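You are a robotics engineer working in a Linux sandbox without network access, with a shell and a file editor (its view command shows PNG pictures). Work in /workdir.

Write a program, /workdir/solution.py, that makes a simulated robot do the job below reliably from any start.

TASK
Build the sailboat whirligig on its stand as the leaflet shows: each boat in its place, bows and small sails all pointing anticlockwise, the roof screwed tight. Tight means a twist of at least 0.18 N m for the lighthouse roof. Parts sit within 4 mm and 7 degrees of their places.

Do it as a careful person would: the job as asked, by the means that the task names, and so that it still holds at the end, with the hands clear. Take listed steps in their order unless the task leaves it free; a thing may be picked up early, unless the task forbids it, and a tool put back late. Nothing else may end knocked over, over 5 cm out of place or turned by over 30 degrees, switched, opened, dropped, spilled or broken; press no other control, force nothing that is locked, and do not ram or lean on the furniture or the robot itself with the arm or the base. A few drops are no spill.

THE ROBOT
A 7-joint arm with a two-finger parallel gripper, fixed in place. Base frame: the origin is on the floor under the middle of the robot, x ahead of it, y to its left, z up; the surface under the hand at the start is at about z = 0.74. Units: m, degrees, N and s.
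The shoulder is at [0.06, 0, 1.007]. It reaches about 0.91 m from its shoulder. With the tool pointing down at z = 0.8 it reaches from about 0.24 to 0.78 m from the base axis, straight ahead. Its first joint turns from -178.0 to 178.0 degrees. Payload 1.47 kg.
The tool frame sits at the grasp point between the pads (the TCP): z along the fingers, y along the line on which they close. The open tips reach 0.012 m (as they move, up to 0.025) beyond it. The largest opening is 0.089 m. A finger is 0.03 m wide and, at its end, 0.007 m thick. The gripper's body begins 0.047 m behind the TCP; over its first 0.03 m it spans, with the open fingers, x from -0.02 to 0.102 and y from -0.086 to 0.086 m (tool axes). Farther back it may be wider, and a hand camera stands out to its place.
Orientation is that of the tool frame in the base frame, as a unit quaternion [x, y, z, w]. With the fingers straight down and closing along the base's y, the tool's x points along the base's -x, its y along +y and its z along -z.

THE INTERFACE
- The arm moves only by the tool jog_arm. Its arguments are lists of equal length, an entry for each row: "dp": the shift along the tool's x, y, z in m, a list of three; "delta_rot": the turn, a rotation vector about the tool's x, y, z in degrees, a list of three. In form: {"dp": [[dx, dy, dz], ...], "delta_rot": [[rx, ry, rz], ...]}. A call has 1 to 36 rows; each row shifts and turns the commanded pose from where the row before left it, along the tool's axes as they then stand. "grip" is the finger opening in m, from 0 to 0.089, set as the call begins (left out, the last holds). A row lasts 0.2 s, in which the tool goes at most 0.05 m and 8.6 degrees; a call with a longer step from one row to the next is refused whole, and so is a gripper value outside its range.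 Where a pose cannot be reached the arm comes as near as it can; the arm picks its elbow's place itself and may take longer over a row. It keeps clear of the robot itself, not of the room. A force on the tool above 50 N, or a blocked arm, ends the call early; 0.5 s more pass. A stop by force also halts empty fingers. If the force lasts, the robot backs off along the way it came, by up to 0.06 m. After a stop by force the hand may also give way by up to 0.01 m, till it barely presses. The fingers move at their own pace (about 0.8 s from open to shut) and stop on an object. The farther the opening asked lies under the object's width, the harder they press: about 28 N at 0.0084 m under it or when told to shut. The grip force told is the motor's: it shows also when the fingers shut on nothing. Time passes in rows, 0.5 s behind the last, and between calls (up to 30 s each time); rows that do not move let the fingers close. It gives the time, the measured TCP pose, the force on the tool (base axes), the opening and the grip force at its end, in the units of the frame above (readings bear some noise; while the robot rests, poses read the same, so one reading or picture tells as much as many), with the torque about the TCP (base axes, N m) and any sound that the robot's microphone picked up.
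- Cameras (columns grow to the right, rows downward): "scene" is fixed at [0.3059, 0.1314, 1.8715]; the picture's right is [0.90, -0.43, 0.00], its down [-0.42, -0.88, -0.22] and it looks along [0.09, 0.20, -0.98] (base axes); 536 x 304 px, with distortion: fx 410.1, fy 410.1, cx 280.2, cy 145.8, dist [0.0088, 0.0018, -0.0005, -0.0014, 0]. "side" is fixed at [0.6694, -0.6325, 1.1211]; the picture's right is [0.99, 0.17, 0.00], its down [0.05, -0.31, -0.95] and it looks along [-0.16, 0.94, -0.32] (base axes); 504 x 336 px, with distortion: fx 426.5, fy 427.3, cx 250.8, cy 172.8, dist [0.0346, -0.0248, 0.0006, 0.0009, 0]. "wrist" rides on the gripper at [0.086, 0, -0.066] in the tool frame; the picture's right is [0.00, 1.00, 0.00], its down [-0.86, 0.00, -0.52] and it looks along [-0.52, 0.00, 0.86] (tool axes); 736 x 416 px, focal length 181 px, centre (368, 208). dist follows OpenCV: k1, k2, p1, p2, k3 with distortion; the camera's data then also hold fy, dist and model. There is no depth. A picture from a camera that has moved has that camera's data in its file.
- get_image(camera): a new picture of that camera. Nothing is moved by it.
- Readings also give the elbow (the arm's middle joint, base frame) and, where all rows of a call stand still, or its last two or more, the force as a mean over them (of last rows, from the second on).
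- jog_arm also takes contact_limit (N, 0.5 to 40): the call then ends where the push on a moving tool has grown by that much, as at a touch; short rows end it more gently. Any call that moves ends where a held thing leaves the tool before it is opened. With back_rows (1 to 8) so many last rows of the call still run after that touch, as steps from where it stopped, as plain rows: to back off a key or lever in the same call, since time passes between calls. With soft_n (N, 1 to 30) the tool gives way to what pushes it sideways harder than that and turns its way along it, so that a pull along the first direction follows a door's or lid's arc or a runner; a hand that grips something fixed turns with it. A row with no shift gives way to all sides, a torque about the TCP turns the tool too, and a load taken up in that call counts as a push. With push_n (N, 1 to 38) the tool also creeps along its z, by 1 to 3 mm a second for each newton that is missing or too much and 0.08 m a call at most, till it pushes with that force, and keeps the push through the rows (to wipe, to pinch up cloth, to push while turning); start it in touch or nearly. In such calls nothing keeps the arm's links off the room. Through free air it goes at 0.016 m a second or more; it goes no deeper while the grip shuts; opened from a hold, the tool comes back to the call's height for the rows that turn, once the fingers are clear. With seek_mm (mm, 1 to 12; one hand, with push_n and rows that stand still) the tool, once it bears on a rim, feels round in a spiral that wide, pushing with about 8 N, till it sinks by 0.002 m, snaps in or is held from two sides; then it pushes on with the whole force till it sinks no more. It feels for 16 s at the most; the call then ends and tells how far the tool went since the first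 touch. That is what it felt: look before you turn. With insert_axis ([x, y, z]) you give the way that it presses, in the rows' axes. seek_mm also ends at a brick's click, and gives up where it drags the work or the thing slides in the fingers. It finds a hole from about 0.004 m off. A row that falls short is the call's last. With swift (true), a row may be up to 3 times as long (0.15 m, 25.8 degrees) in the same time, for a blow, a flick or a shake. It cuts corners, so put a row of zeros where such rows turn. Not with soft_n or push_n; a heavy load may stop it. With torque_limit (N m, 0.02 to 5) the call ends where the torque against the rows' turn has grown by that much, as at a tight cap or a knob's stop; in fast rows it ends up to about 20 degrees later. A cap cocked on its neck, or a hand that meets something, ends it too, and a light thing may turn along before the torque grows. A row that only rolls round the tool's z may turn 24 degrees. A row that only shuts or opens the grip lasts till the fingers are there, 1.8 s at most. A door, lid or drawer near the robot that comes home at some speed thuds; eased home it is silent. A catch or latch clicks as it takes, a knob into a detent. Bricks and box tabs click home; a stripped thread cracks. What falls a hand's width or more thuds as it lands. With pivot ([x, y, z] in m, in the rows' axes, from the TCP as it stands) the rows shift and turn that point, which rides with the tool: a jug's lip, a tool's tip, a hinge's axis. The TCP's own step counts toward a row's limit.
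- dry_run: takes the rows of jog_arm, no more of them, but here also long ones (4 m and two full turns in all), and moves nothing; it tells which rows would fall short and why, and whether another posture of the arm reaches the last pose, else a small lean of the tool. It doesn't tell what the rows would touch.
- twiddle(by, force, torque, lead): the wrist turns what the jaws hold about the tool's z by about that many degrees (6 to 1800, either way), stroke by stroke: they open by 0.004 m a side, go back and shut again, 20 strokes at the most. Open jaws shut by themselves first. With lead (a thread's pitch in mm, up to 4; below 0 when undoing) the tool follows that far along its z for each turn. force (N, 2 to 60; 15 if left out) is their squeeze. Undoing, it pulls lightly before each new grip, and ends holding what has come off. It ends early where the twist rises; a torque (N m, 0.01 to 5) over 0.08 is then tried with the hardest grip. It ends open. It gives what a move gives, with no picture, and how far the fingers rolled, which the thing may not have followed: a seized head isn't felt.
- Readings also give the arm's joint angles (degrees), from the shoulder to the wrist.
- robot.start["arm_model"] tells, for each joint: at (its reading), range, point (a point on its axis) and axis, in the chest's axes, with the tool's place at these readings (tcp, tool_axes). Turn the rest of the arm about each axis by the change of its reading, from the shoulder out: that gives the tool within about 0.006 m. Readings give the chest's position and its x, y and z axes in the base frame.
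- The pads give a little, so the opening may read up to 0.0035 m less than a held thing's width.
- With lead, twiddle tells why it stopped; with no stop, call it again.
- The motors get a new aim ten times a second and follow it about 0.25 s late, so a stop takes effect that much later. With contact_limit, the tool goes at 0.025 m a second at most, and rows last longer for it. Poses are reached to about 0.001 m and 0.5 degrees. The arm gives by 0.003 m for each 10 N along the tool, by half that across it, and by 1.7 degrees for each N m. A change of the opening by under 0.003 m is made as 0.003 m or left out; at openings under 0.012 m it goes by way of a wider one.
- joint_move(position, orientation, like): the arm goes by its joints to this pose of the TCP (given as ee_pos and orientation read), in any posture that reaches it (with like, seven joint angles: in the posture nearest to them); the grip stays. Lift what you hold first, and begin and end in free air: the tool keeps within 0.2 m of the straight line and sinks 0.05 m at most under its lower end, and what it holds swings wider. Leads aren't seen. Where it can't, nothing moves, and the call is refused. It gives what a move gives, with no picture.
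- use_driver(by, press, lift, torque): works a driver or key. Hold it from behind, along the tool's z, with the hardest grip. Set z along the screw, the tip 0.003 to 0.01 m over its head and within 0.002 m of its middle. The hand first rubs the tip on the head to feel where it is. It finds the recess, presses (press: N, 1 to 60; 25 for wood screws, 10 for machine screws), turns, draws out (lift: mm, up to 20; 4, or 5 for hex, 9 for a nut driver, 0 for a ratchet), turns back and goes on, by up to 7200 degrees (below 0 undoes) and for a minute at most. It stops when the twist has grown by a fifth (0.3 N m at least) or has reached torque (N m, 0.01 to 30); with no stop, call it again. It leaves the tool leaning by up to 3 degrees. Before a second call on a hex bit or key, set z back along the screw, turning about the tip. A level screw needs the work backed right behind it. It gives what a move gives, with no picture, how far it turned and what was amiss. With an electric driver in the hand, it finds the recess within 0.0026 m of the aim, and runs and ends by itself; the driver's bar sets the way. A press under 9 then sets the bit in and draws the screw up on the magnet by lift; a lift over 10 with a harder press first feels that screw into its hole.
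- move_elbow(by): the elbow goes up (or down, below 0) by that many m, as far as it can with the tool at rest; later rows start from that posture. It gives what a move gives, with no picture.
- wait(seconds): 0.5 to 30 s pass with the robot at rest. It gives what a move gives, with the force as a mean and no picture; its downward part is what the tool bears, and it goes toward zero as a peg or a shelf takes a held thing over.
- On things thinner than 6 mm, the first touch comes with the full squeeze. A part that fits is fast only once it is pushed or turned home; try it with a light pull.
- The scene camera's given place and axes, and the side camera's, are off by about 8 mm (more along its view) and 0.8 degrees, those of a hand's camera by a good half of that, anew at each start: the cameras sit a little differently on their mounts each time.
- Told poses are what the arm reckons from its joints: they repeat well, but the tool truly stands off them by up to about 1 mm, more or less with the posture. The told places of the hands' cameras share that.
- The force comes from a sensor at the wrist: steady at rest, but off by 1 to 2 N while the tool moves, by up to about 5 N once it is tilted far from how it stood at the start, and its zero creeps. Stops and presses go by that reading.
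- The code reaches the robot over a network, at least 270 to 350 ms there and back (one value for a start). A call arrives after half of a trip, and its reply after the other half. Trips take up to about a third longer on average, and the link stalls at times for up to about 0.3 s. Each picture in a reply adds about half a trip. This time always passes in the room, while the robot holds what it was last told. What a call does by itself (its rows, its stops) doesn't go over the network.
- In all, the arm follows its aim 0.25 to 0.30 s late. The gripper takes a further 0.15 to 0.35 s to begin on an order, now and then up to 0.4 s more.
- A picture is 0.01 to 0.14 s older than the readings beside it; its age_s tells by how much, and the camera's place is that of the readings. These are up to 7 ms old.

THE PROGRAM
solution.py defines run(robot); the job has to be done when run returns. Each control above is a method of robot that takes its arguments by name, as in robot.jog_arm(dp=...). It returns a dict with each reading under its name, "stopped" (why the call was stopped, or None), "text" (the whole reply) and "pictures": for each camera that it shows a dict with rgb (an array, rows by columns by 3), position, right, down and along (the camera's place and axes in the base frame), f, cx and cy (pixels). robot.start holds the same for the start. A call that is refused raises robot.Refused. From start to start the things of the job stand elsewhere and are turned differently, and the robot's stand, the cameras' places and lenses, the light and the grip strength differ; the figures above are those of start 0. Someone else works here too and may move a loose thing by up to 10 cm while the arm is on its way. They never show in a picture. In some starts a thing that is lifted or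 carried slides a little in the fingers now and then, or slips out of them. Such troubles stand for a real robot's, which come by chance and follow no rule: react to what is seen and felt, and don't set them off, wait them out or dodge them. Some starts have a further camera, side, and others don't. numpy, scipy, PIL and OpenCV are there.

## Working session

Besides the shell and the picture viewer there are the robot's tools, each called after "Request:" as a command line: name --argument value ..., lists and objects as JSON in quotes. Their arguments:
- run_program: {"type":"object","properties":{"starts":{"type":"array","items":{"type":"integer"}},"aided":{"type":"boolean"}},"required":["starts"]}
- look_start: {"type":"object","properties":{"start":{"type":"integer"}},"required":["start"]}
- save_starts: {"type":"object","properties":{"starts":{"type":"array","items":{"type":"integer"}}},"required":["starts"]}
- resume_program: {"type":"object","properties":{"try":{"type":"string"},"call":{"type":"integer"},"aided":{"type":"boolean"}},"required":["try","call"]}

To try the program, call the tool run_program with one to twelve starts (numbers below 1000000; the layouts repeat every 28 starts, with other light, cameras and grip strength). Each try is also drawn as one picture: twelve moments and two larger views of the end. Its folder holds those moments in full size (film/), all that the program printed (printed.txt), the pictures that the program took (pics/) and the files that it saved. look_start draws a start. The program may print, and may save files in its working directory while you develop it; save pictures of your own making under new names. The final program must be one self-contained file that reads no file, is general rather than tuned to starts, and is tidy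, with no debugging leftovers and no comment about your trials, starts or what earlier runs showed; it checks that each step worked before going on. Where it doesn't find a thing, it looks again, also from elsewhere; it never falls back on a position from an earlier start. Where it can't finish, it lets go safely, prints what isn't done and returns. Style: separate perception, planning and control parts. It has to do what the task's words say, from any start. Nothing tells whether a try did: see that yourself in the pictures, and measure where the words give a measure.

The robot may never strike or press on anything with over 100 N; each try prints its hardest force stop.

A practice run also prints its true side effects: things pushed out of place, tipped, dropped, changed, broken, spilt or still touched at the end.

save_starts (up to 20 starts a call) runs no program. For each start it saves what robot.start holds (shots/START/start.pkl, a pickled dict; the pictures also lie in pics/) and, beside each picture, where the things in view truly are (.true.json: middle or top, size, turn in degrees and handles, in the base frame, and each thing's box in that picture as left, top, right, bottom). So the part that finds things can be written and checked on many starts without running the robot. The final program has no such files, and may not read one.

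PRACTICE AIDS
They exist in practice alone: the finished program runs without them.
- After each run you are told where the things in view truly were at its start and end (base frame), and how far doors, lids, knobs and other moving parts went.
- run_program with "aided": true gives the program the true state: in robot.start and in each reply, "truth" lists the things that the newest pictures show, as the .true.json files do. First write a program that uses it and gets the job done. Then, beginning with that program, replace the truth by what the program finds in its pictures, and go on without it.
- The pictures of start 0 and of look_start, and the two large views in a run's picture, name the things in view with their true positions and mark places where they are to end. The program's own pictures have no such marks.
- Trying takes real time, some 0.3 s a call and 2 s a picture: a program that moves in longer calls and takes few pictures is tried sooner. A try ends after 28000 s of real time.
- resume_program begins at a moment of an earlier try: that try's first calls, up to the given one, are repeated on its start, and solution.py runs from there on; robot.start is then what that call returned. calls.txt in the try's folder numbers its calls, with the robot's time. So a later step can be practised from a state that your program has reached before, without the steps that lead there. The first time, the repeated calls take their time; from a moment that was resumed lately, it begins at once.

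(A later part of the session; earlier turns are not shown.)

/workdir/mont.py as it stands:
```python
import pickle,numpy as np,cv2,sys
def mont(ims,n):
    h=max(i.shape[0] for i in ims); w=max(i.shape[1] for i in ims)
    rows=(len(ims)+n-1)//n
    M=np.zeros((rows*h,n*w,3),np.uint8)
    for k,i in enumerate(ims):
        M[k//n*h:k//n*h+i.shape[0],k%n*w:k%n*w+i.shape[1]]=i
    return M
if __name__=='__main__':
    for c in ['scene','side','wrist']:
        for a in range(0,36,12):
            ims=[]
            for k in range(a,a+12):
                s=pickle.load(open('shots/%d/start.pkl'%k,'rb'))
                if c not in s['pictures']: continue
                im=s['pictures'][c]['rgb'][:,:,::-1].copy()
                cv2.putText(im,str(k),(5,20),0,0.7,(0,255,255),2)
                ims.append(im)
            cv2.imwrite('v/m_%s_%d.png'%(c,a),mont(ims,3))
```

View /workdir/v/a.png

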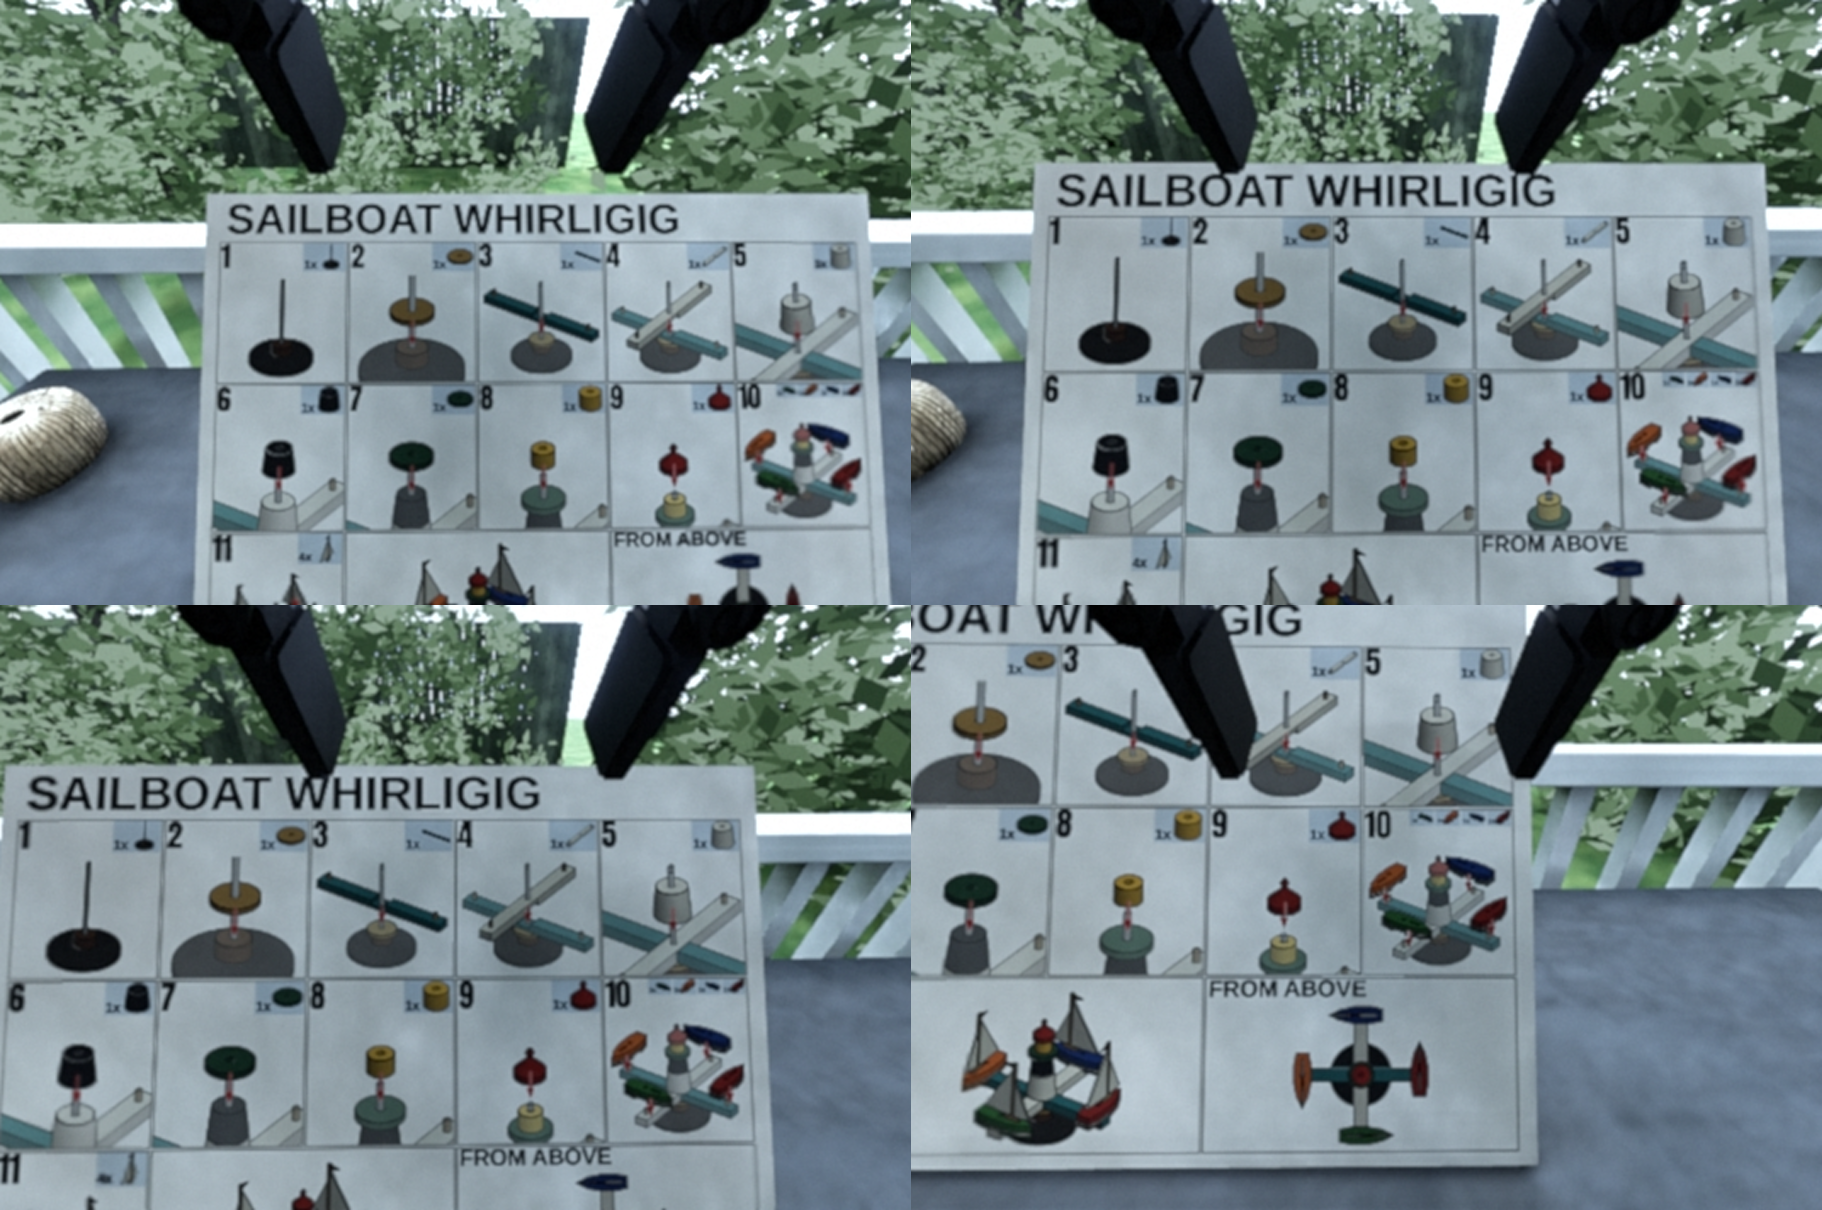

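View /workdir/v/b.png

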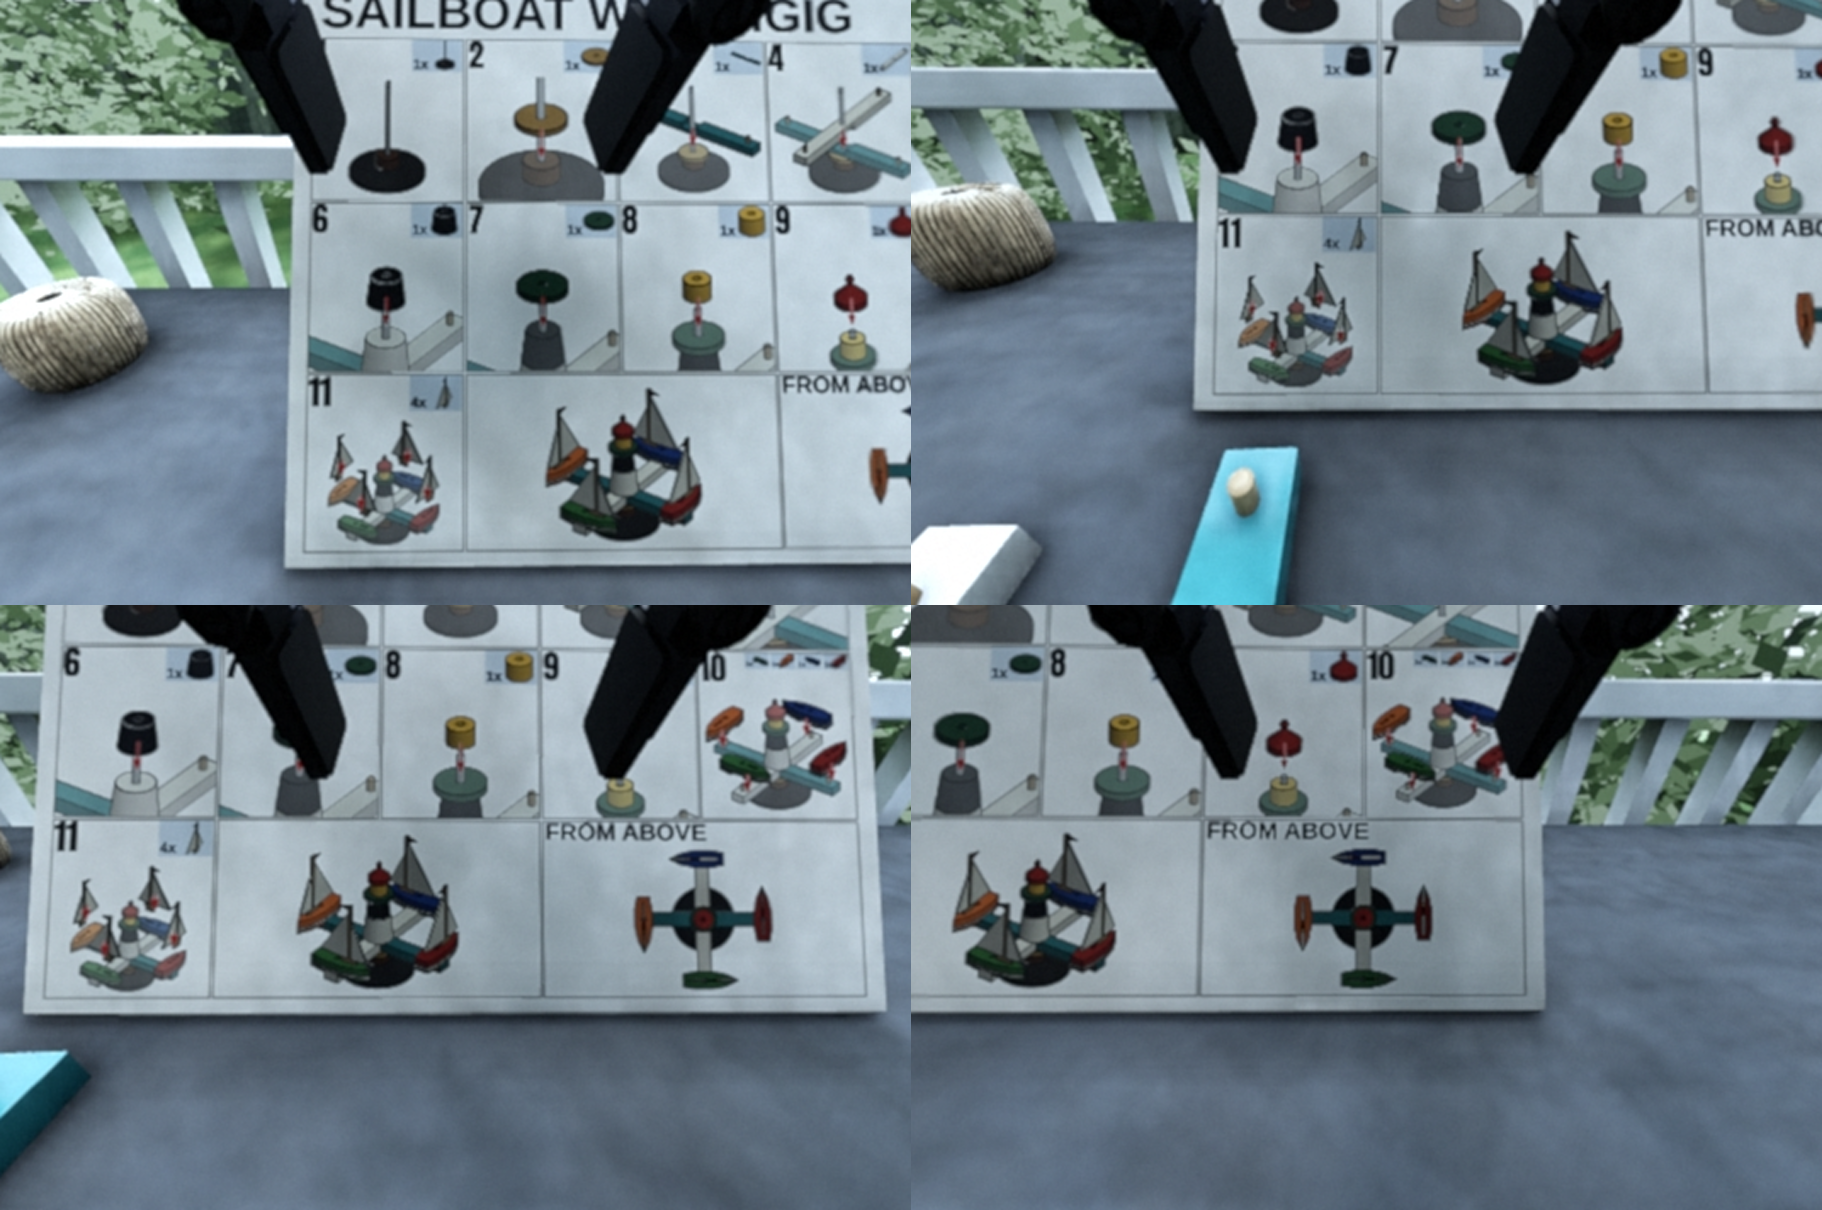

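```bash
cd /workdir; python3 -c "
import cv2,glob,pickle,json
from mont import mont
from lib0 import *
def proj(p,X):
    d=np.array(X)-p['position'];x=d@p['right'];y=d@p['down'];z=d@p['along']
    return p['cx']+p['f']*x/z,p['cy']+p.get('fy',p['f'])*y/z,z
ims=[]
for f in ['029','032']:
    im=cv2.imread('runs/004_start0/pics/%s_side.png'%f);p=json.load(open('runs/004_start0/pics/%s_side.json'%f))
    u,v,z=proj(p,[0.5,0.1,0.95]);print(u,v,z,p['f']/z)
    u=int(u);v=int(v)
    ims.append(cv2.resize(im[max(0,v-150):v+30,u-90:u+90],None,fx=5,fy=5,interpolation=cv2.INTER_CUBIC))
cv2.imwrite('v/a.png',mont(ims,2))
"; python3 -c "
import cv2;print(cv2.imread('/workdir/runs/004_start0/film/00_0s.png').shape,cv2.imread('/workdir/runs/004_start0/film.png').shape)"
```

```text
225.06823429929278 131.1542003372379 0.76603492 556.7631303283146
225.06823429929278 131.1542003372379 0.76603492 556.7631303283146
(400, 640, 3) (1000, 1280, 3)
```

View /workdir/v/a.png

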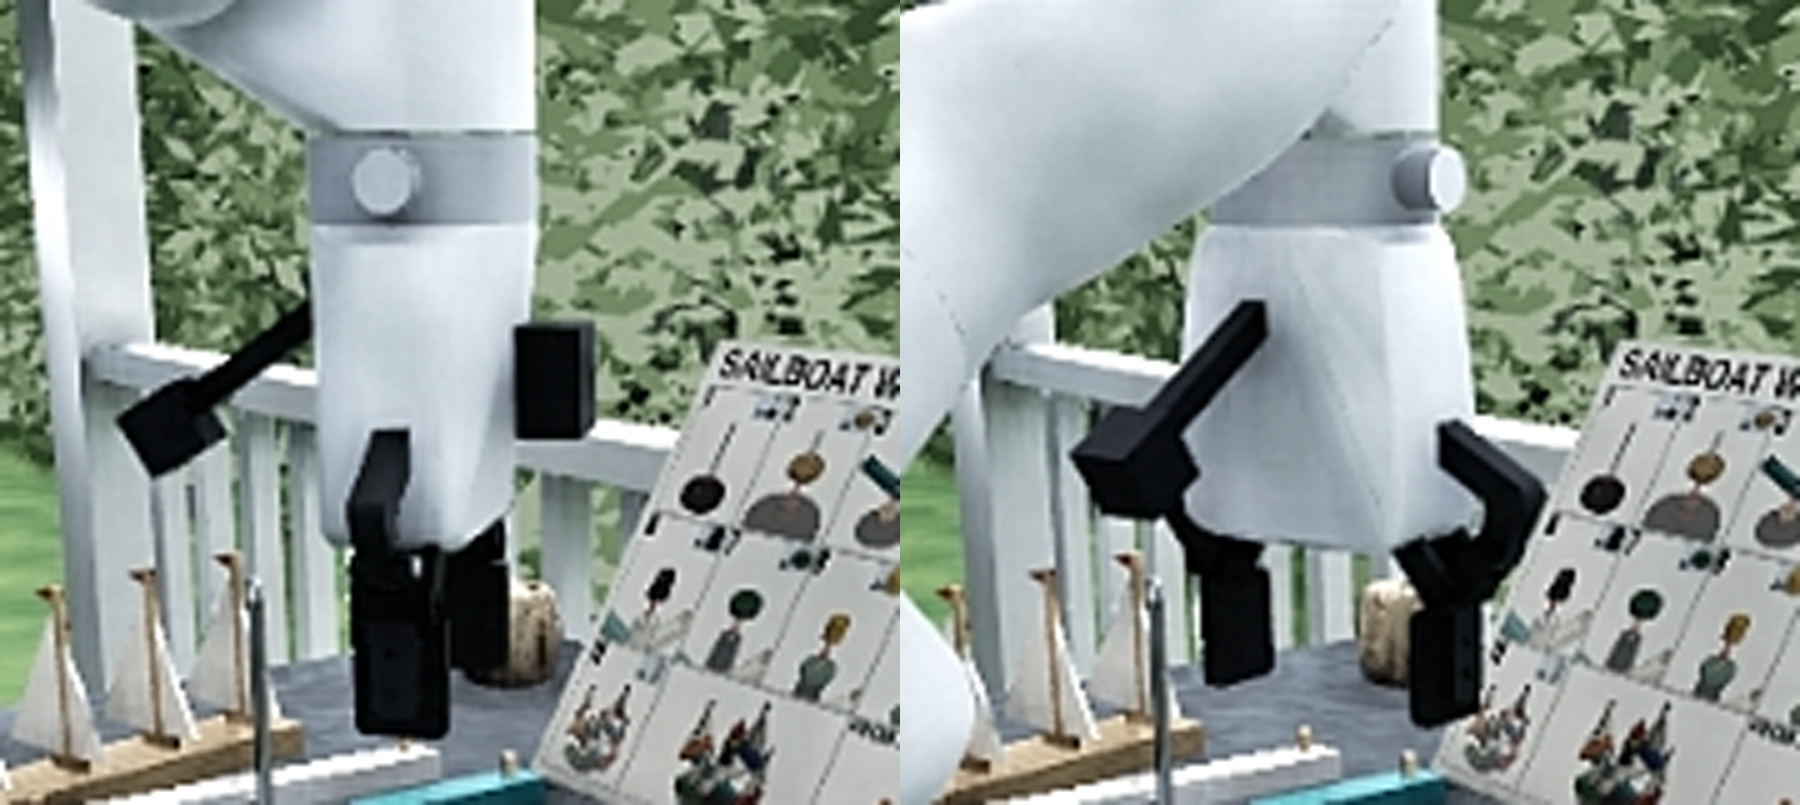

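View /workdir/runs/004_start0/film.png

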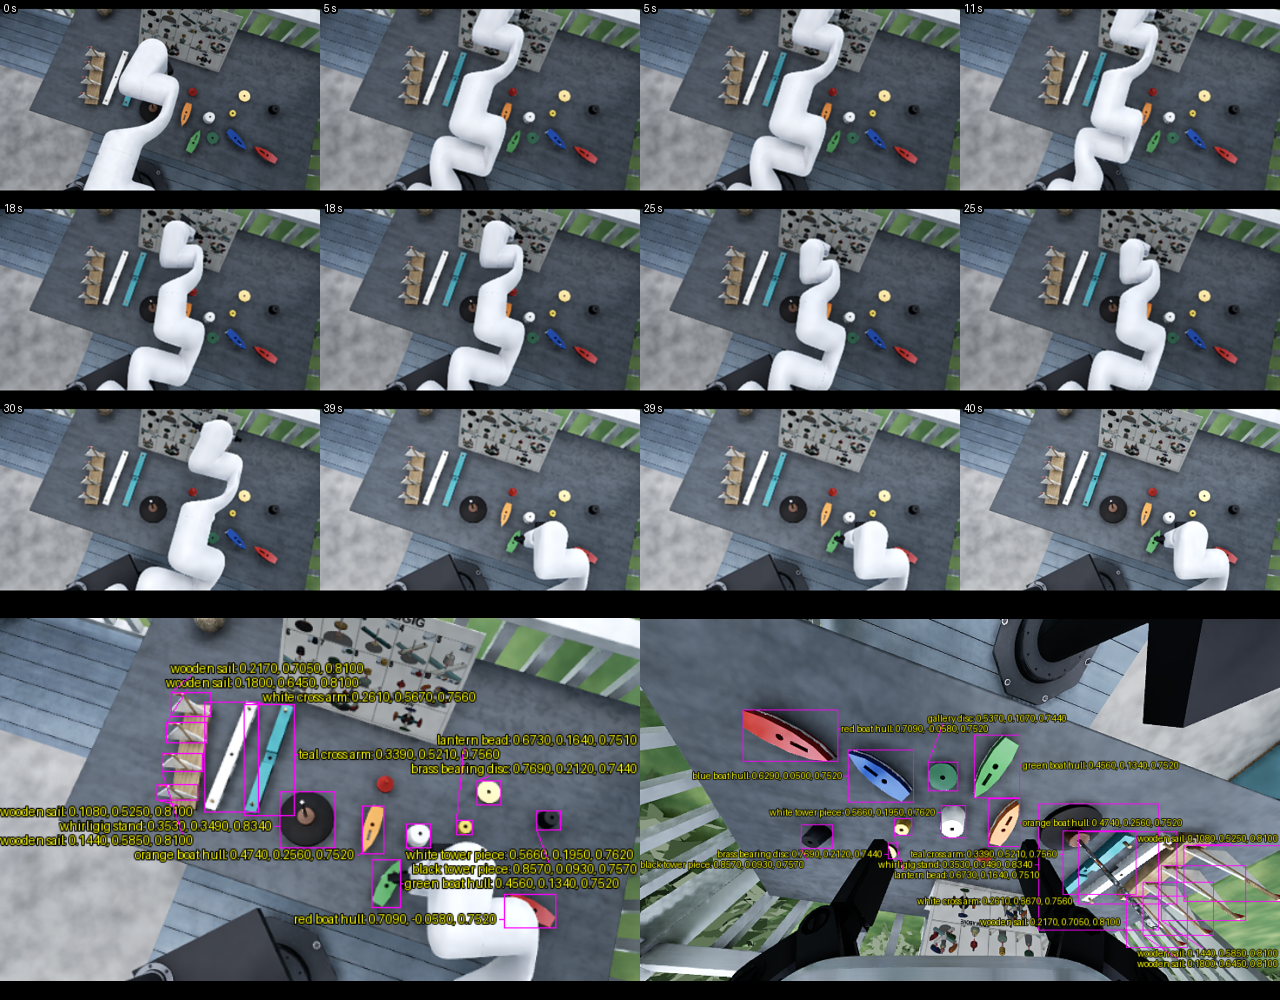

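```bash
cd /workdir; python3 -c "
import cv2,glob,pickle,json
from lib0 import *
for k in range(40):
    s=pickle.load(open('shots/%d/start.pkl'%k,'rb'));p=s['pictures']['wrist']
    R=Rot.from_quat(s['orientation']).as_matrix()
    g=cv2.cvtColor(p['rgb'],cv2.COLOR_RGB2GRAY).astype(float)
    sh=np.percentile(np.abs(cv2.Laplacian(g,-1)),99.5)
    print(k,p['rgb'].shape,p['f'],p['cx'],p['cy'],p.get('dist'),np.round(R.T@(p['position']-s['ee_pos']),4),np.round(R.T@p['along'],3),int(sh),'| scene',s['pictures']['scene']['rgb'].shape,np.round(s['pictures']['scene']['position'],2),s['pictures']['scene']['f'],s['joint angles'])
"
```

```text
0 (416, 736, 3) 180.6 368.0 208.0 None [ 0.0866 -0.0002 -0.067 ] [-0.518  0.001  0.856] 66 | scene (304, 536, 3) [0.31 0.13 1.87] 410.1 [47.5, 2.4, 0.3, 98.6, 0.0, 79.0, -132.3]
1 (416, 736, 3) 180.6 368.0 208.0 None [ 0.0865  0.0004 -0.0673] [-0.517 -0.001  0.856] 201 | scene (304, 536, 3) [ 0.24 -0.36  1.8 ] 308.0 [63.5, -35.8, -31.9, 129.0, -18.1, 82.8, -141.1]
2 (416, 736, 3) 180.6 368.0 208.0 None [ 0.0863  0.0005 -0.0668] [-0.517 -0.001  0.856] 96 | scene (304, 536, 3) [ 0.08 -0.17  2.2 ] 421.6 [-36.9, -12.4, -2.5, 111.5, -0.6, 80.9, 140.8]
3 (416, 736, 3) 180.6 368.0 208.0 None [ 0.0865  0.0003 -0.0666] [-0.517 -0.001  0.856] 74 | scene (304, 536, 3) [ 0.26 -0.33  1.83] 300.8 [-35.9, -4.8, 2.3, 117.8, 0.2, 67.0, 146.2]
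4 (416, 736, 3) 180.6 368.0 208.0 None [ 0.0867 -0.0001 -0.0669] [-0.519  0.001  0.855] 123 | scene (304, 536, 3) [ 0.18 -0.2   1.89] 354.9 [83.3, -39.7, -65.7, 114.3, -35.8, 85.6, -153.1]
5 (416, 736, 3) 180.6 368.0 208.0 None [ 0.0866  0.0003 -0.0673] [-0.516 -0.002  0.857] 88 | scene (304, 536, 3) [ 0.24 -0.11  2.09] 421.6 [49.6, -30.5, 0.4, 136.4, 0.2, 74.0, -130.1]
6 (416, 736, 3) 180.6 368.0 208.0 None [ 0.0865 -0.0001 -0.0673] [-0.517  0.     0.856] 173 | scene (304, 536, 3) [ 0.27 -0.27  1.89] 330.5 [60.4, -22.7, -23.3, 120.3, -8.9, 80.8, -139.9]
7 (416, 736, 3) 180.6 368.0 208.0 None [ 0.0865 -0.     -0.0669] [-0.517  0.     0.856] 81 | scene (304, 536, 3) [0.27 0.15 1.92] 284.4 [37.1, -3.8, 0.7, 103.7, 0.0, 80.0, -142.3]
8 (416, 736, 3) 180.6 368.0 208.0 None [ 0.0864  0.0001 -0.067 ] [-0.519 -0.     0.855] 46 | scene (304, 536, 3) [0.14 0.19 2.22] 421.6 [-97.0, -44.0, 58.4, 109.9, 36.4, 95.3, 137.0]
9 (416, 736, 3) 180.6 368.0 208.0 None [ 0.0863  0.     -0.067 ] [-0.518  0.001  0.855] 369 | scene (304, 536, 3) [0.13 0.31 1.83] 357.9 [82.6, -13.0, 0.3, 122.7, 0.0, 70.4, -97.2]
10 (416, 736, 3) 180.6 368.0 208.0 None [ 0.0863 -0.0002 -0.0669] [-0.517  0.003  0.856] 132 | scene (304, 536, 3) [0.04 0.21 2.12] 421.6 [80.6, 62.3, -117.5, 120.5, 52.3, 96.7, 130.9]
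11 (416, 736, 3) 180.6 368.0 208.0 None [ 0.0866 -0.0003 -0.0668] [-0.517  0.     0.856] 82 | scene (304, 536, 3) [ 0.35 -0.01  1.86] 289.7 [71.7, -42.8, -36.2, 124.1, -23.7, 92.4, -137.6]
12 (416, 736, 3) 180.6 368.0 208.0 None [ 0.0863  0.0006 -0.0667] [-0.517 -0.001  0.856] 129 | scene (304, 536, 3) [0.18 0.03 2.21] 421.6 [86.4, -42.6, -62.3, 125.4, -37.6, 80.2, -140.3]
13 (416, 736, 3) 180.6 368.0 208.0 None [ 0.0866  0.0003 -0.0673] [-0.518 -0.     0.855] 263 | scene (304, 536, 3) [ 0.23 -0.16  1.88] 301.1 [-99.5, -47.3, 63.1, 120.6, 41.0, 86.7, 130.8]
14 (416, 736, 3) 180.6 368.0 208.0 None [ 0.0865  0.0001 -0.067 ] [-0.516  0.002  0.856] 148 | scene (304, 536, 3) [ 0.72 -0.22  1.8 ] 269.0 [73.8, -34.7, -40.2, 130.0, -22.0, 78.8, -136.5]
15 (416, 736, 3) 180.6 368.0 208.0 None [ 0.0861 -0.0003 -0.0672] [-0.518  0.002  0.855] 61 | scene (304, 536, 3) [0.63 0.08 1.91] 361.9 [-52.0, -29.4, -0.1, 138.3, -0.2, 71.1, 127.8]
16 (416, 736, 3) 180.6 368.0 208.0 None [ 0.0863 -0.0001 -0.0671] [-0.517  0.     0.856] 70 | scene (304, 536, 3) [ 0.56 -0.13  1.88] 289.3 [87.5, 61.0, -116.8, 121.4, 51.5, 94.8, 137.3]
17 (416, 736, 3) 180.6 368.0 208.0 None [ 0.0863  0.0002 -0.0672] [-0.515  0.001  0.857] 101 | scene (304, 536, 3) [ 0.1  -0.21  2.15] 403.4 [57.9, -32.0, -22.5, 124.8, -11.8, 85.3, -140.4]
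18 (416, 736, 3) 180.6 368.0 208.0 None [ 0.0864  0.0001 -0.067 ] [-0.518 -0.001  0.855] 175 | scene (304, 536, 3) [-0.07  0.27  2.15] 412.3 [83.9, -22.7, 0.8, 130.7, 0.3, 72.0, -95.5]
19 (416, 736, 3) 180.6 368.0 208.0 None [ 0.0863  0.     -0.0669] [-0.519 -0.002  0.855] 79 | scene (304, 536, 3) [ 0.1  -0.09  2.22] 421.6 [-97.0, -47.2, 61.5, 118.0, 40.2, 89.4, 133.8]
20 (416, 736, 3) 180.6 368.0 208.0 None [ 0.086  -0.0001 -0.0671] [-0.518  0.001  0.856] 141 | scene (304, 536, 3) [ 0.28 -0.14  2.16] 421.6 [70.3, -28.2, -40.7, 121.3, -18.2, 81.3, -144.0]
21 (416, 736, 3) 180.6 368.0 208.0 None [ 0.0864 -0.0002 -0.0671] [-0.518 -0.002  0.856] 47 | scene (304, 536, 3) [0.13 0.34 1.88] 331.3 [65.5, -34.3, -29.3, 122.2, -16.0, 88.7, -138.9]
22 (416, 736, 3) 180.6 368.0 208.0 None [ 0.0862  0.     -0.0671] [-0.517 -0.     0.856] 159 | scene (304, 536, 3) [0.21 0.23 1.87] 420.0 [53.2, -18.1, 0.1, 130.1, 0.1, 68.0, -126.7]
23 (416, 736, 3) 180.6 368.0 208.0 None [ 0.0864  0.0003 -0.0668] [-0.517 -0.     0.856] 260 | scene (304, 536, 3) [0.4  0.12 1.84] 251.8 [90.5, 10.1, 0.3, 87.4, 0.0, 82.5, -89.2]
24 (416, 736, 3) 180.6 368.0 208.0 None [ 0.0867 -0.     -0.0671] [-0.516 -0.     0.856] 125 | scene (304, 536, 3) [ 0.13 -0.29  1.78] 308.2 [-97.7, -47.6, 63.6, 121.5, 41.6, 85.7, 132.2]
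25 (416, 736, 3) 180.6 368.0 208.0 None [ 0.0868 -0.0001 -0.0669] [-0.518 -0.     0.856] 100 | scene (304, 536, 3) [0.24 0.02 1.88] 421.6 [78.3, -43.9, -56.3, 115.2, -35.3, 92.3, -150.5]
26 (416, 736, 3) 180.6 368.0 208.0 None [ 0.0864  0.0001 -0.0667] [-0.518 -0.     0.855] 191 | scene (304, 536, 3) [0.08 0.24 2.14] 421.6 [28.1, -5.0, 0.1, 113.9, 0.0, 71.2, -151.8]
27 (416, 736, 3) 180.6 368.0 208.0 None [ 0.0863 -0.0002 -0.0669] [-0.517  0.001  0.856] 117 | scene (304, 536, 3) [0.45 0.02 1.78] 290.6 [87.1, 3.5, 0.1, 107.1, 0.0, 69.4, -92.8]
28 (416, 736, 3) 180.6 368.0 208.0 None [ 0.0863  0.0001 -0.0667] [-0.517 -0.     0.856] 75 | scene (304, 536, 3) [ 0.1  -0.09  2.14] 421.6 [40.8, -6.5, 1.0, 104.2, 0.1, 82.3, -138.1]
29 (416, 736, 3) 180.6 368.0 208.0 None [ 0.0865  0.0003 -0.0672] [-0.519  0.001  0.855] 198 | scene (304, 536, 3) [ 0.28 -0.38  1.8 ] 269.0 [83.2, -40.9, -65.2, 116.9, -36.5, 84.3, -151.3]
30 (416, 736, 3) 180.6 368.0 208.0 None [ 0.0866 -0.0002 -0.067 ] [-0.518 -0.003  0.856] 131 | scene (304, 536, 3) [ 0.57 -0.41  1.89] 254.6 [-40.9, -11.1, 6.0, 117.7, 1.2, 73.3, 144.6]
31 (416, 736, 3) 180.6 368.0 208.0 None [ 0.0866 -0.0002 -0.0669] [-0.519  0.     0.855] 213 | scene (304, 536, 3) [ 0.29 -0.02  2.22] 421.6 [85.5, -42.0, -59.9, 121.0, -35.6, 84.6, -142.7]
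32 (416, 736, 3) 180.6 368.0 208.0 None [ 0.0865  0.0004 -0.0671] [-0.516 -0.     0.856] 124 | scene (304, 536, 3) [0.26 0.33 1.85] 333.3 [-78.3, 2.8, 41.6, 110.5, -1.9, 67.5, 143.9]
33 (416, 736, 3) 180.6 368.0 208.0 None [ 0.0863  0.     -0.067 ] [-0.517 -0.001  0.856] 79 | scene (304, 536, 3) [0.5  0.48 1.83] 346.9 [70.1, -22.4, -42.5, 124.8, -15.7, 72.8, -145.3]
34 (416, 736, 3) 180.6 368.0 208.0 None [ 0.0862 -0.0002 -0.0669] [-0.517 -0.     0.856] 79 | scene (304, 536, 3) [ 0.27 -0.18  1.91] 337.7 [-42.1, -11.7, 9.5, 110.1, 1.9, 81.5, 147.2]
35 (416, 736, 3) 180.6 368.0 208.0 None [ 0.086   0.0006 -0.0672] [-0.517 -0.     0.856] 248 | scene (304, 536, 3) [0.1  0.14 2.26] 421.6 [69.8, 4.6, 0.4, 98.6, 0.0, 76.7, -109.8]
36 (416, 736, 3) 180.6 368.0 208.0 None [ 0.0867  0.     -0.0669] [-0.518  0.001  0.856] 174 | scene (304, 536, 3) [0.26 0.34 1.84] 309.2 [42.8, -2.2, 2.0, 113.4, 0.1, 68.7, -135.2]
37 (416, 736, 3) 180.6 368.0 208.0 None [ 0.0865 -0.0001 -0.0667] [-0.516  0.001  0.856] 97 | scene (304, 536, 3) [0.05 0.05 2.13] 421.6 [74.9, -48.5, -44.4, 123.3, -31.7, 94.8, -141.0]
38 (416, 736, 3) 180.6 368.0 208.0 None [ 0.0867 -0.0001 -0.0672] [-0.517  0.001  0.856] 131 | scene (304, 536, 3) [ 0.5  -0.08  1.85] 258.1 [69.9, -29.4, -41.3, 123.0, -19.3, 80.5, -144.4]
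39 (416, 736, 3) 180.6 368.0 208.0 None [ 0.0865  0.0004 -0.0669] [-0.516 -0.     0.856] 255 | scene (304, 536, 3) [0.51 0.25 1.88] 287.5 [95.3, -33.7, -66.6, 120.2, -31.7, 76.9, -139.2]
```

```bash
cd /workdir; cat > leaf.py <<'EOF'
import cv2,pickle,numpy as np
from mont import mont
ref=cv2.imread('runs/004_start0/pics/023_wrist.png')[::-1,::-1].copy()
ref2=cv2.imread('runs/004_start0/pics/009_wrist.png')[::-1,::-1].copy()
sift=cv2.SIFT_create(contrastThreshold=0.02)
m=np.zeros(ref.shape[:2],np.uint8);m[70:310,125:615]=255
refs=[]
for sc in (1,0.6,0.4):
    r=cv2.resize(ref,None,fx=sc,fy=sc,interpolation=cv2.INTER_AREA);r=cv2.resize(r,ref.shape[1::-1],interpolation=cv2.INTER_CUBIC)
    refs.append(sift.detectAndCompute(cv2.cvtColor(r,cv2.COLOR_BGR2GRAY),m))
out=[]
for k in range(40):
    s=pickle.load(open('shots/%d/start.pkl'%k,'rb'));best=(0,None)
    for c,p in s['pictures'].items():
        im=cv2.resize(p['rgb'][:,:,::-1],None,fx=3,fy=3,interpolation=cv2.INTER_CUBIC)
        kp,de=sift.detectAndCompute(cv2.cvtColor(im,cv2.COLOR_BGR2GRAY),None)
        A=[];B=[]
        for rk,rd in refs:
            for a,b in cv2.BFMatcher().knnMatch(rd,de,k=2):
                if a.distance<0.8*b.distance: A.append(rk[a.queryIdx].pt);B.append(kp[a.trainIdx].pt)
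        if len(A)<8: continue
        H,inl=cv2.findHomography(np.float32(A),np.float32(B),cv2.RANSAC,5)
        if H is None: continue
        n=len({tuple(np.round(np.array(b)/4)) for b,i in zip(B,inl) if i})
        if n>best[0]: best=(n,cv2.warpPerspective(im,H,(736,416),flags=cv2.WARP_INVERSE_MAP|cv2.INTER_CUBIC))
    im=best[1][80:310,400:625].copy() if best[0] else np.zeros((230,225,3),np.uint8)
    cv2.putText(im,str(k),(5,220),0,0.7,(0,0,255),2);out.append(im)
cv2.imwrite('v/a.png',mont(out,8))
EOF
python3 leaf.py
```

```text
(no output)
```

View /workdir/v/a.png

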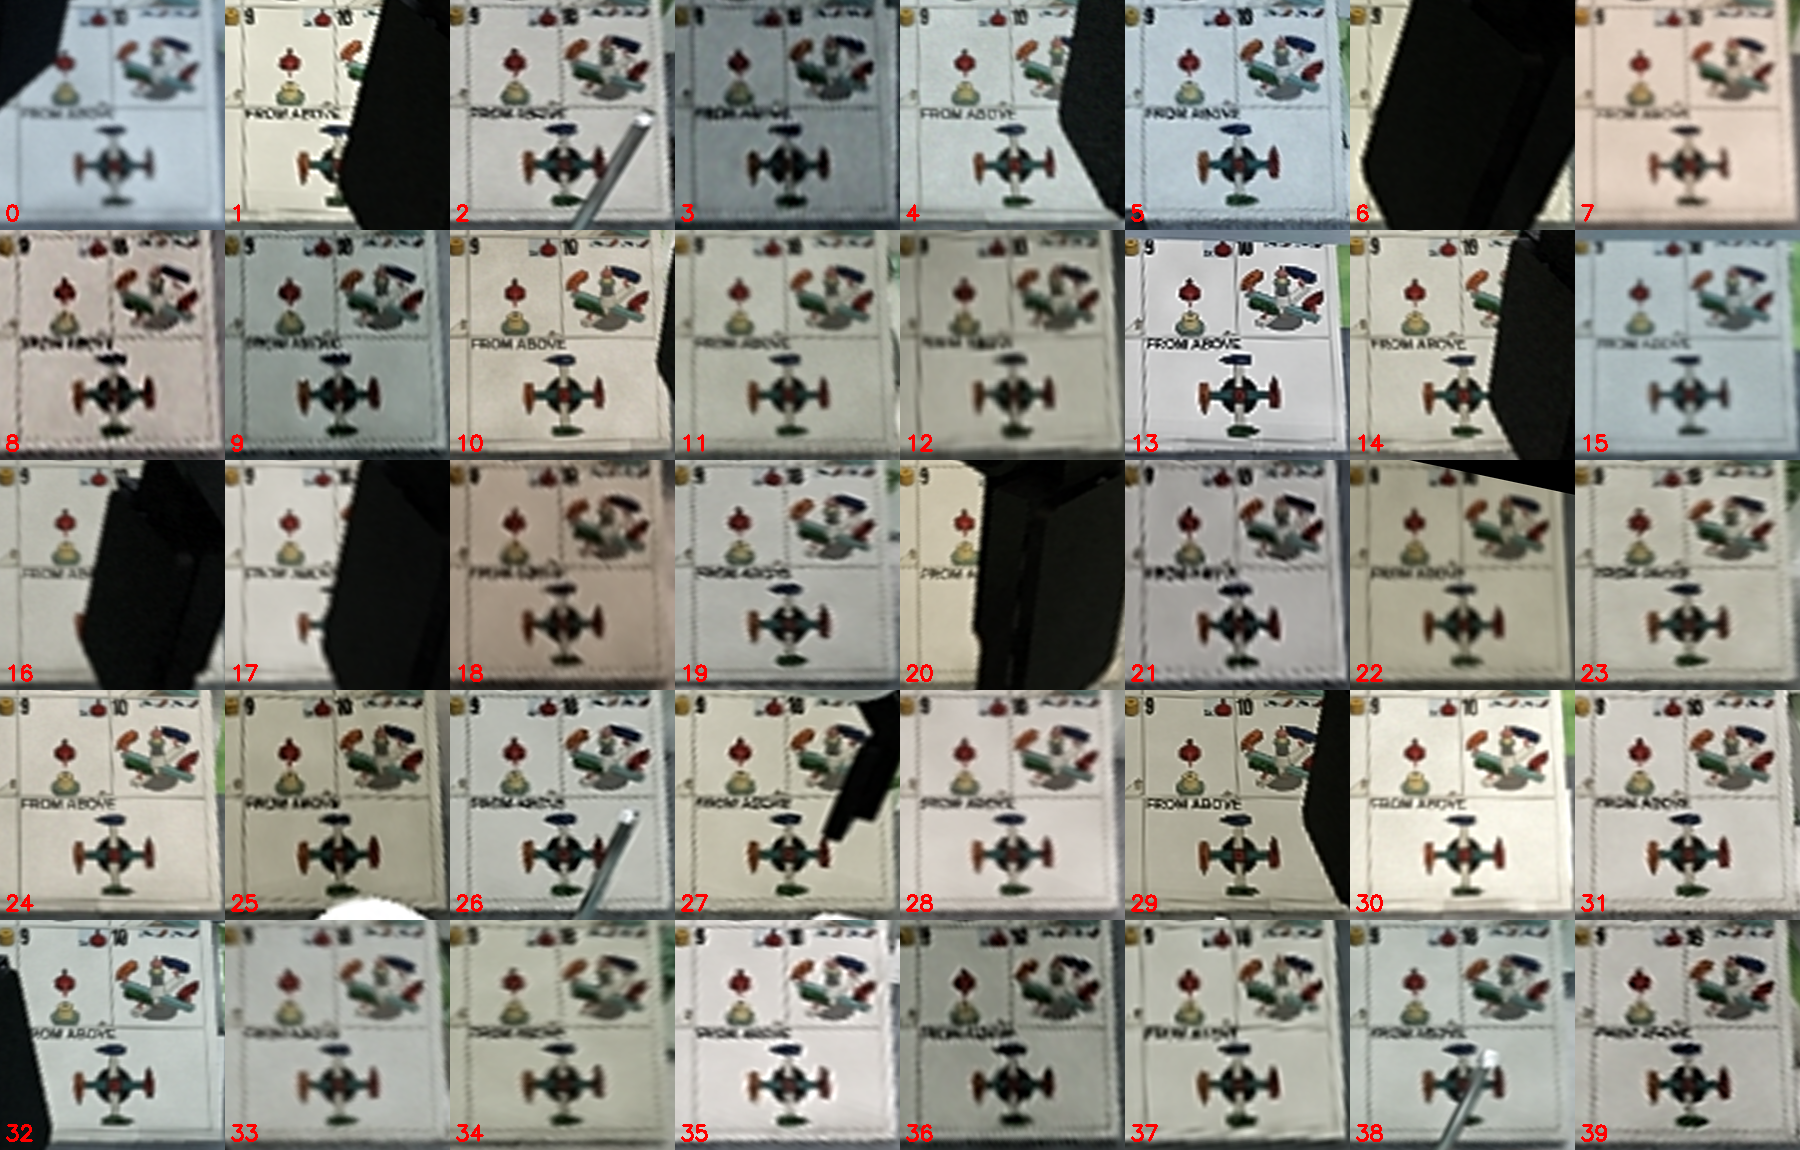

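```bash
cd /workdir; cat > lib1.py <<'EOF'
import numpy as np, cv2, pickle
from scipy.spatial.transform import Rotation as Rot
CAMP=np.array([0.0865,0,-0.067])
SH=np.array([0.06,0,1.007])
def wrap(a): return (a+180)%360-180
def rz(a): return Rot.from_euler('z',a,degrees=True).as_matrix()
def tool(yaw,tilt=0):
    """yaw: direction of tool +x (camera side). tilt>0: fingers lean toward the camera side (camera goes up)"""
    return rz(yaw)@Rot.from_euler('y',-tilt,degrees=True).as_matrix()@np.diag([1.,-1,-1])
def az(p): return np.degrees(np.arctan2(p[1]-SH[1],p[0]-SH[0]))
class Kin:
    def __init__(s,start):
        m=start['arm_model'];C=np.array(start['chest axes']).T;c=np.array(start['chest position'])
        s.at=np.array(m['at']);s.rng=np.array(m['range']);s.pt=np.array(m['point'])@C.T+c;s.ax=np.array(m['axis'])@C.T
        s.ax/=np.linalg.norm(s.ax,axis=1)[:,None]
        s.tcp=C@np.array(m['tcp'])+c;s.R=Rot.from_matrix(C@np.array(m['tool_axes']).T).as_matrix()
    def fk(s,q):
        Rs=Rot.from_rotvec(s.ax*np.radians(q-s.at)[:,None]).as_matrix()
        R=np.eye(3);t=np.zeros(3);P=[];A=[]
        for i in range(7):
            P.append(R@s.pt[i]+t);A.append(R@s.ax[i])
            t=t+R@(s.pt[i]-Rs[i]@s.pt[i]);R=R@Rs[i]
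        return R@s.tcp+t,R@s.R,np.array(P),np.array(A)
    def ik(s,p,R):
        a=az(p);yaw=np.degrees(np.arctan2(R[1,0],R[0,0]))
        q=np.array([a,20,0,90,0,70,wrap(a-yaw)]);fr=[0,1,3,4,5,6]
        for it in range(60):
            t,Q,P,A=s.fk(q);e=np.r_[p-t,0.3*Rot.from_matrix(R@Q.T).as_rotvec()]
            if np.linalg.norm(e)<2e-4: break
            J=np.r_[np.cross(A,t-P).T,0.3*A.T][:,fr]
            d=np.degrees(np.linalg.solve(J.T@J+1e-4*np.eye(6),J.T@e))
            q[fr]+=d*min(1,15/np.abs(d).max()); q[3]=max(q[3],22)
        q[6]=wrap(q[6])
        return q,np.linalg.norm(e)
class A:
    def __init__(s,robot):
        s.r=robot; s.last=robot.start; s.sync(); s.kin=Kin(robot.start); s.log=[]; s.v=True
    def meas(s): return np.array(s.last['ee_pos']),Rot.from_quat(s.last['orientation']).as_matrix()
    def sync(s): s.p,s.R=s.meas()
    def rep(s,tag):
        p,R=s.meas();L=s.last
        if s.v: print(tag,np.round(s.p,4),'err',np.round((p-s.p)*1000,1),np.round(Rot.from_matrix(R@s.R.T).as_rotvec(degrees=True),2),L['stopped'],'t',L['time_s'],'F',L['force'],L['ft_torque'],'w',L['gripper_width'],L['grasp_force'],np.round(L['joint angles']).astype(int).tolist(),'|'.join(l for l in L['text'].split('\n') if l.split(':')[0] not in ('time_s','ee_pos','orientation','force','ft_torque','gripper_width','grasp_force','joint angles','elbow','chest position','chest axes')))
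    def follow(s,poses,grip=None,extra=0,tag='go',**kw):
        dps=[];drs=[];p,R=s.p,s.R
        for p2,R2 in poses:
            dps.append((R.T@(p2-p)).tolist());drs.append(Rot.from_matrix(R.T@R2).as_rotvec(degrees=True).tolist());p,R=p2,R2
        dps+=[[0,0,0]]*extra;drs+=[[0,0,0]]*extra
        if grip is not None: kw['grip']=grip
        for k in range(0,len(dps),36):
            s.last=s.r.jog_arm(dp=dps[k:k+36],delta_rot=drs[k:k+36],**kw)
            if s.last['stopped']: break
        s.p=p;s.R=R;s.rep(tag)
        if s.last['stopped'] or np.linalg.norm(s.meas()[0]-p)>0.006 or 'push_n' in kw or 'soft_n' in kw: s.sync()
        return s.last
    def line(s,p0,R0,p,R,step=0.04,rstep=8):
        rv=Rot.from_matrix(R0.T@R).as_rotvec(degrees=True)
        n=int(max(1,np.ceil(np.linalg.norm(p-p0)/step),np.ceil(np.linalg.norm(rv)/rstep)))
        return [(p0+(p-p0)*k/n,R0@Rot.from_rotvec(rv*k/n,degrees=True).as_matrix()) for k in range(1,n+1)]
    def go(s,p,R=None,step=0.04,rstep=8,**kw):
        return s.follow(s.line(s.p,s.R,np.array(p,float),s.R if R is None else R,step,rstep),**kw)
    def arc(s,p0,R0,p1,R1):
        def dec(p,R):
            a=az(p);Q=rz(-a)@R;z=Q[:,2]
            ax=np.cross([0,0,-1],z);n=np.linalg.norm(ax);lean=ax/n*np.arctan2(n,-z[2]) if n>1e-9 else np.zeros(3)
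            F=Rot.from_rotvec(-lean).as_matrix()@Q
            return np.r_[a,np.hypot(*(p-SH)[:2]),p[2],np.degrees(np.arctan2(F[1,0],F[0,0])),lean]
        u,v=dec(p0,R0),dec(p1,R1)
        def enc(w): return SH*[1,1,0]+rz(w[0])@[w[1],0,w[2]],rz(w[0])@Rot.from_rotvec(w[4:]).as_matrix()@tool(w[3])
        d=v-u
        n=int(np.ceil(max(1,np.hypot(np.hypot(np.radians(d[0])*max(u[1],v[1]),d[1]),d[2])/0.04,(abs(d[0]+d[3])+np.degrees(np.linalg.norm(d[4:])))/8)))
        return [enc(u+d*k/n) for k in range(1,n+1)]
    def travel(s,p,R,h=1.0,**kw):
        p=np.array(p,float)
        a=np.r_[s.p[:2],max(h,s.p[2])];b=np.r_[p[:2],max(h,p[2])]
        P=s.line(s.p,s.R,a,s.R)+s.arc(a,s.R,b,R)+s.line(b,R,p,R)
        return s.follow(P,tag='travel',**kw)
    def jm(s,p,R):
        q,e=s.kin.ik(np.array(p),R)
        s.last=s.r.joint_move(position=list(map(float,p)),orientation=Rot.from_matrix(R).as_quat().tolist(),like=q.tolist())
        s.p=np.array(p,float);s.R=R;s.rep('jm %s'%np.round(q))
    def pic(s,c='wrist',tag=''):
        r=s.r.get_image(camera=c); p=dict(r['pictures'][c]);p['tag']=tag;p['cam']=c;p['reading']={k:v for k,v in s.last.items() if k not in('pictures','truth')};p['truth']=r.get('truth');s.log.append(p);pickle.dump(s.log,open('log.pkl','wb'));return p
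EOF
cat lib1.py > solution.py; cat >> solution.py <<'EOF'
def run(robot):
    a=A(robot)
    a.go(a.p+[0,0,0.12])
    a.jm([0.45,0.2,1.12],tool(30))
    a.go(a.p,extra=2); a.go(a.p,extra=2)
    def look(tag,X,yaws,dx,h,tilt=0,hh=0.98):
        for i,y in enumerate(yaws):
            R=tool(az(X)+y,tilt);c=np.array(X)+rz(az(X)+y)@[dx,0,h]
            a.travel(c-R@CAMP,R,h=hh if i==0 else min(hh,a.p[2]),extra=2);a.pic(tag=tag)
    look('cal',[0.55,0.25,0.74],[-150,-90,-30,30,90,150],0.1,0.29)
    look('blue',[0.469,0.105,0.764],[-100,-10,80],0.05,0.11)
    look('white',[0.657,0.137,0.785],[-100,80],0.05,0.11)
    look('black',[0.606,0.269,0.775],[-100,80],0.05,0.11)
    look('gallery',[0.603,0.396,0.749],[-100,80],0.04,0.12)
    look('bead',[0.502,0.499,0.762],[-100,80],0.04,0.11)
    look('rodtop',[0.315,0.274,0.928],[-120,-30,60,150],0.08,0.095)
    look('rodside',[0.315,0.274,0.85],[-90],0.16,0.10,hh=1.0)
    look('teal',[0.166,0.585,0.76],[-90,30],0.05,0.19)
    look('sail',[0.045,0.606,0.81],[-150,-90,150,90],0.10,0.16)
    # table touches
    for w in (0.089,0.056,0.03,0.004):
        a.travel([0.43,0.0,0.78],tool(0),h=1.0 if w==0.089 else 0.78,grip=w,extra=4)
        a.pic(tag='w%g'%w)
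        a.go([0.43,0.0,0.745],step=0.002,contact_limit=2)
        a.go(a.p,extra=2)
    a.go(a.p-[0,0,0.002],extra=2)
    a.go(a.p,extra=2)
    a.go(a.p,extra=2)
    a.go(a.p+[0,0,0.05],extra=2)
EOF
```

```text
(no output)
```

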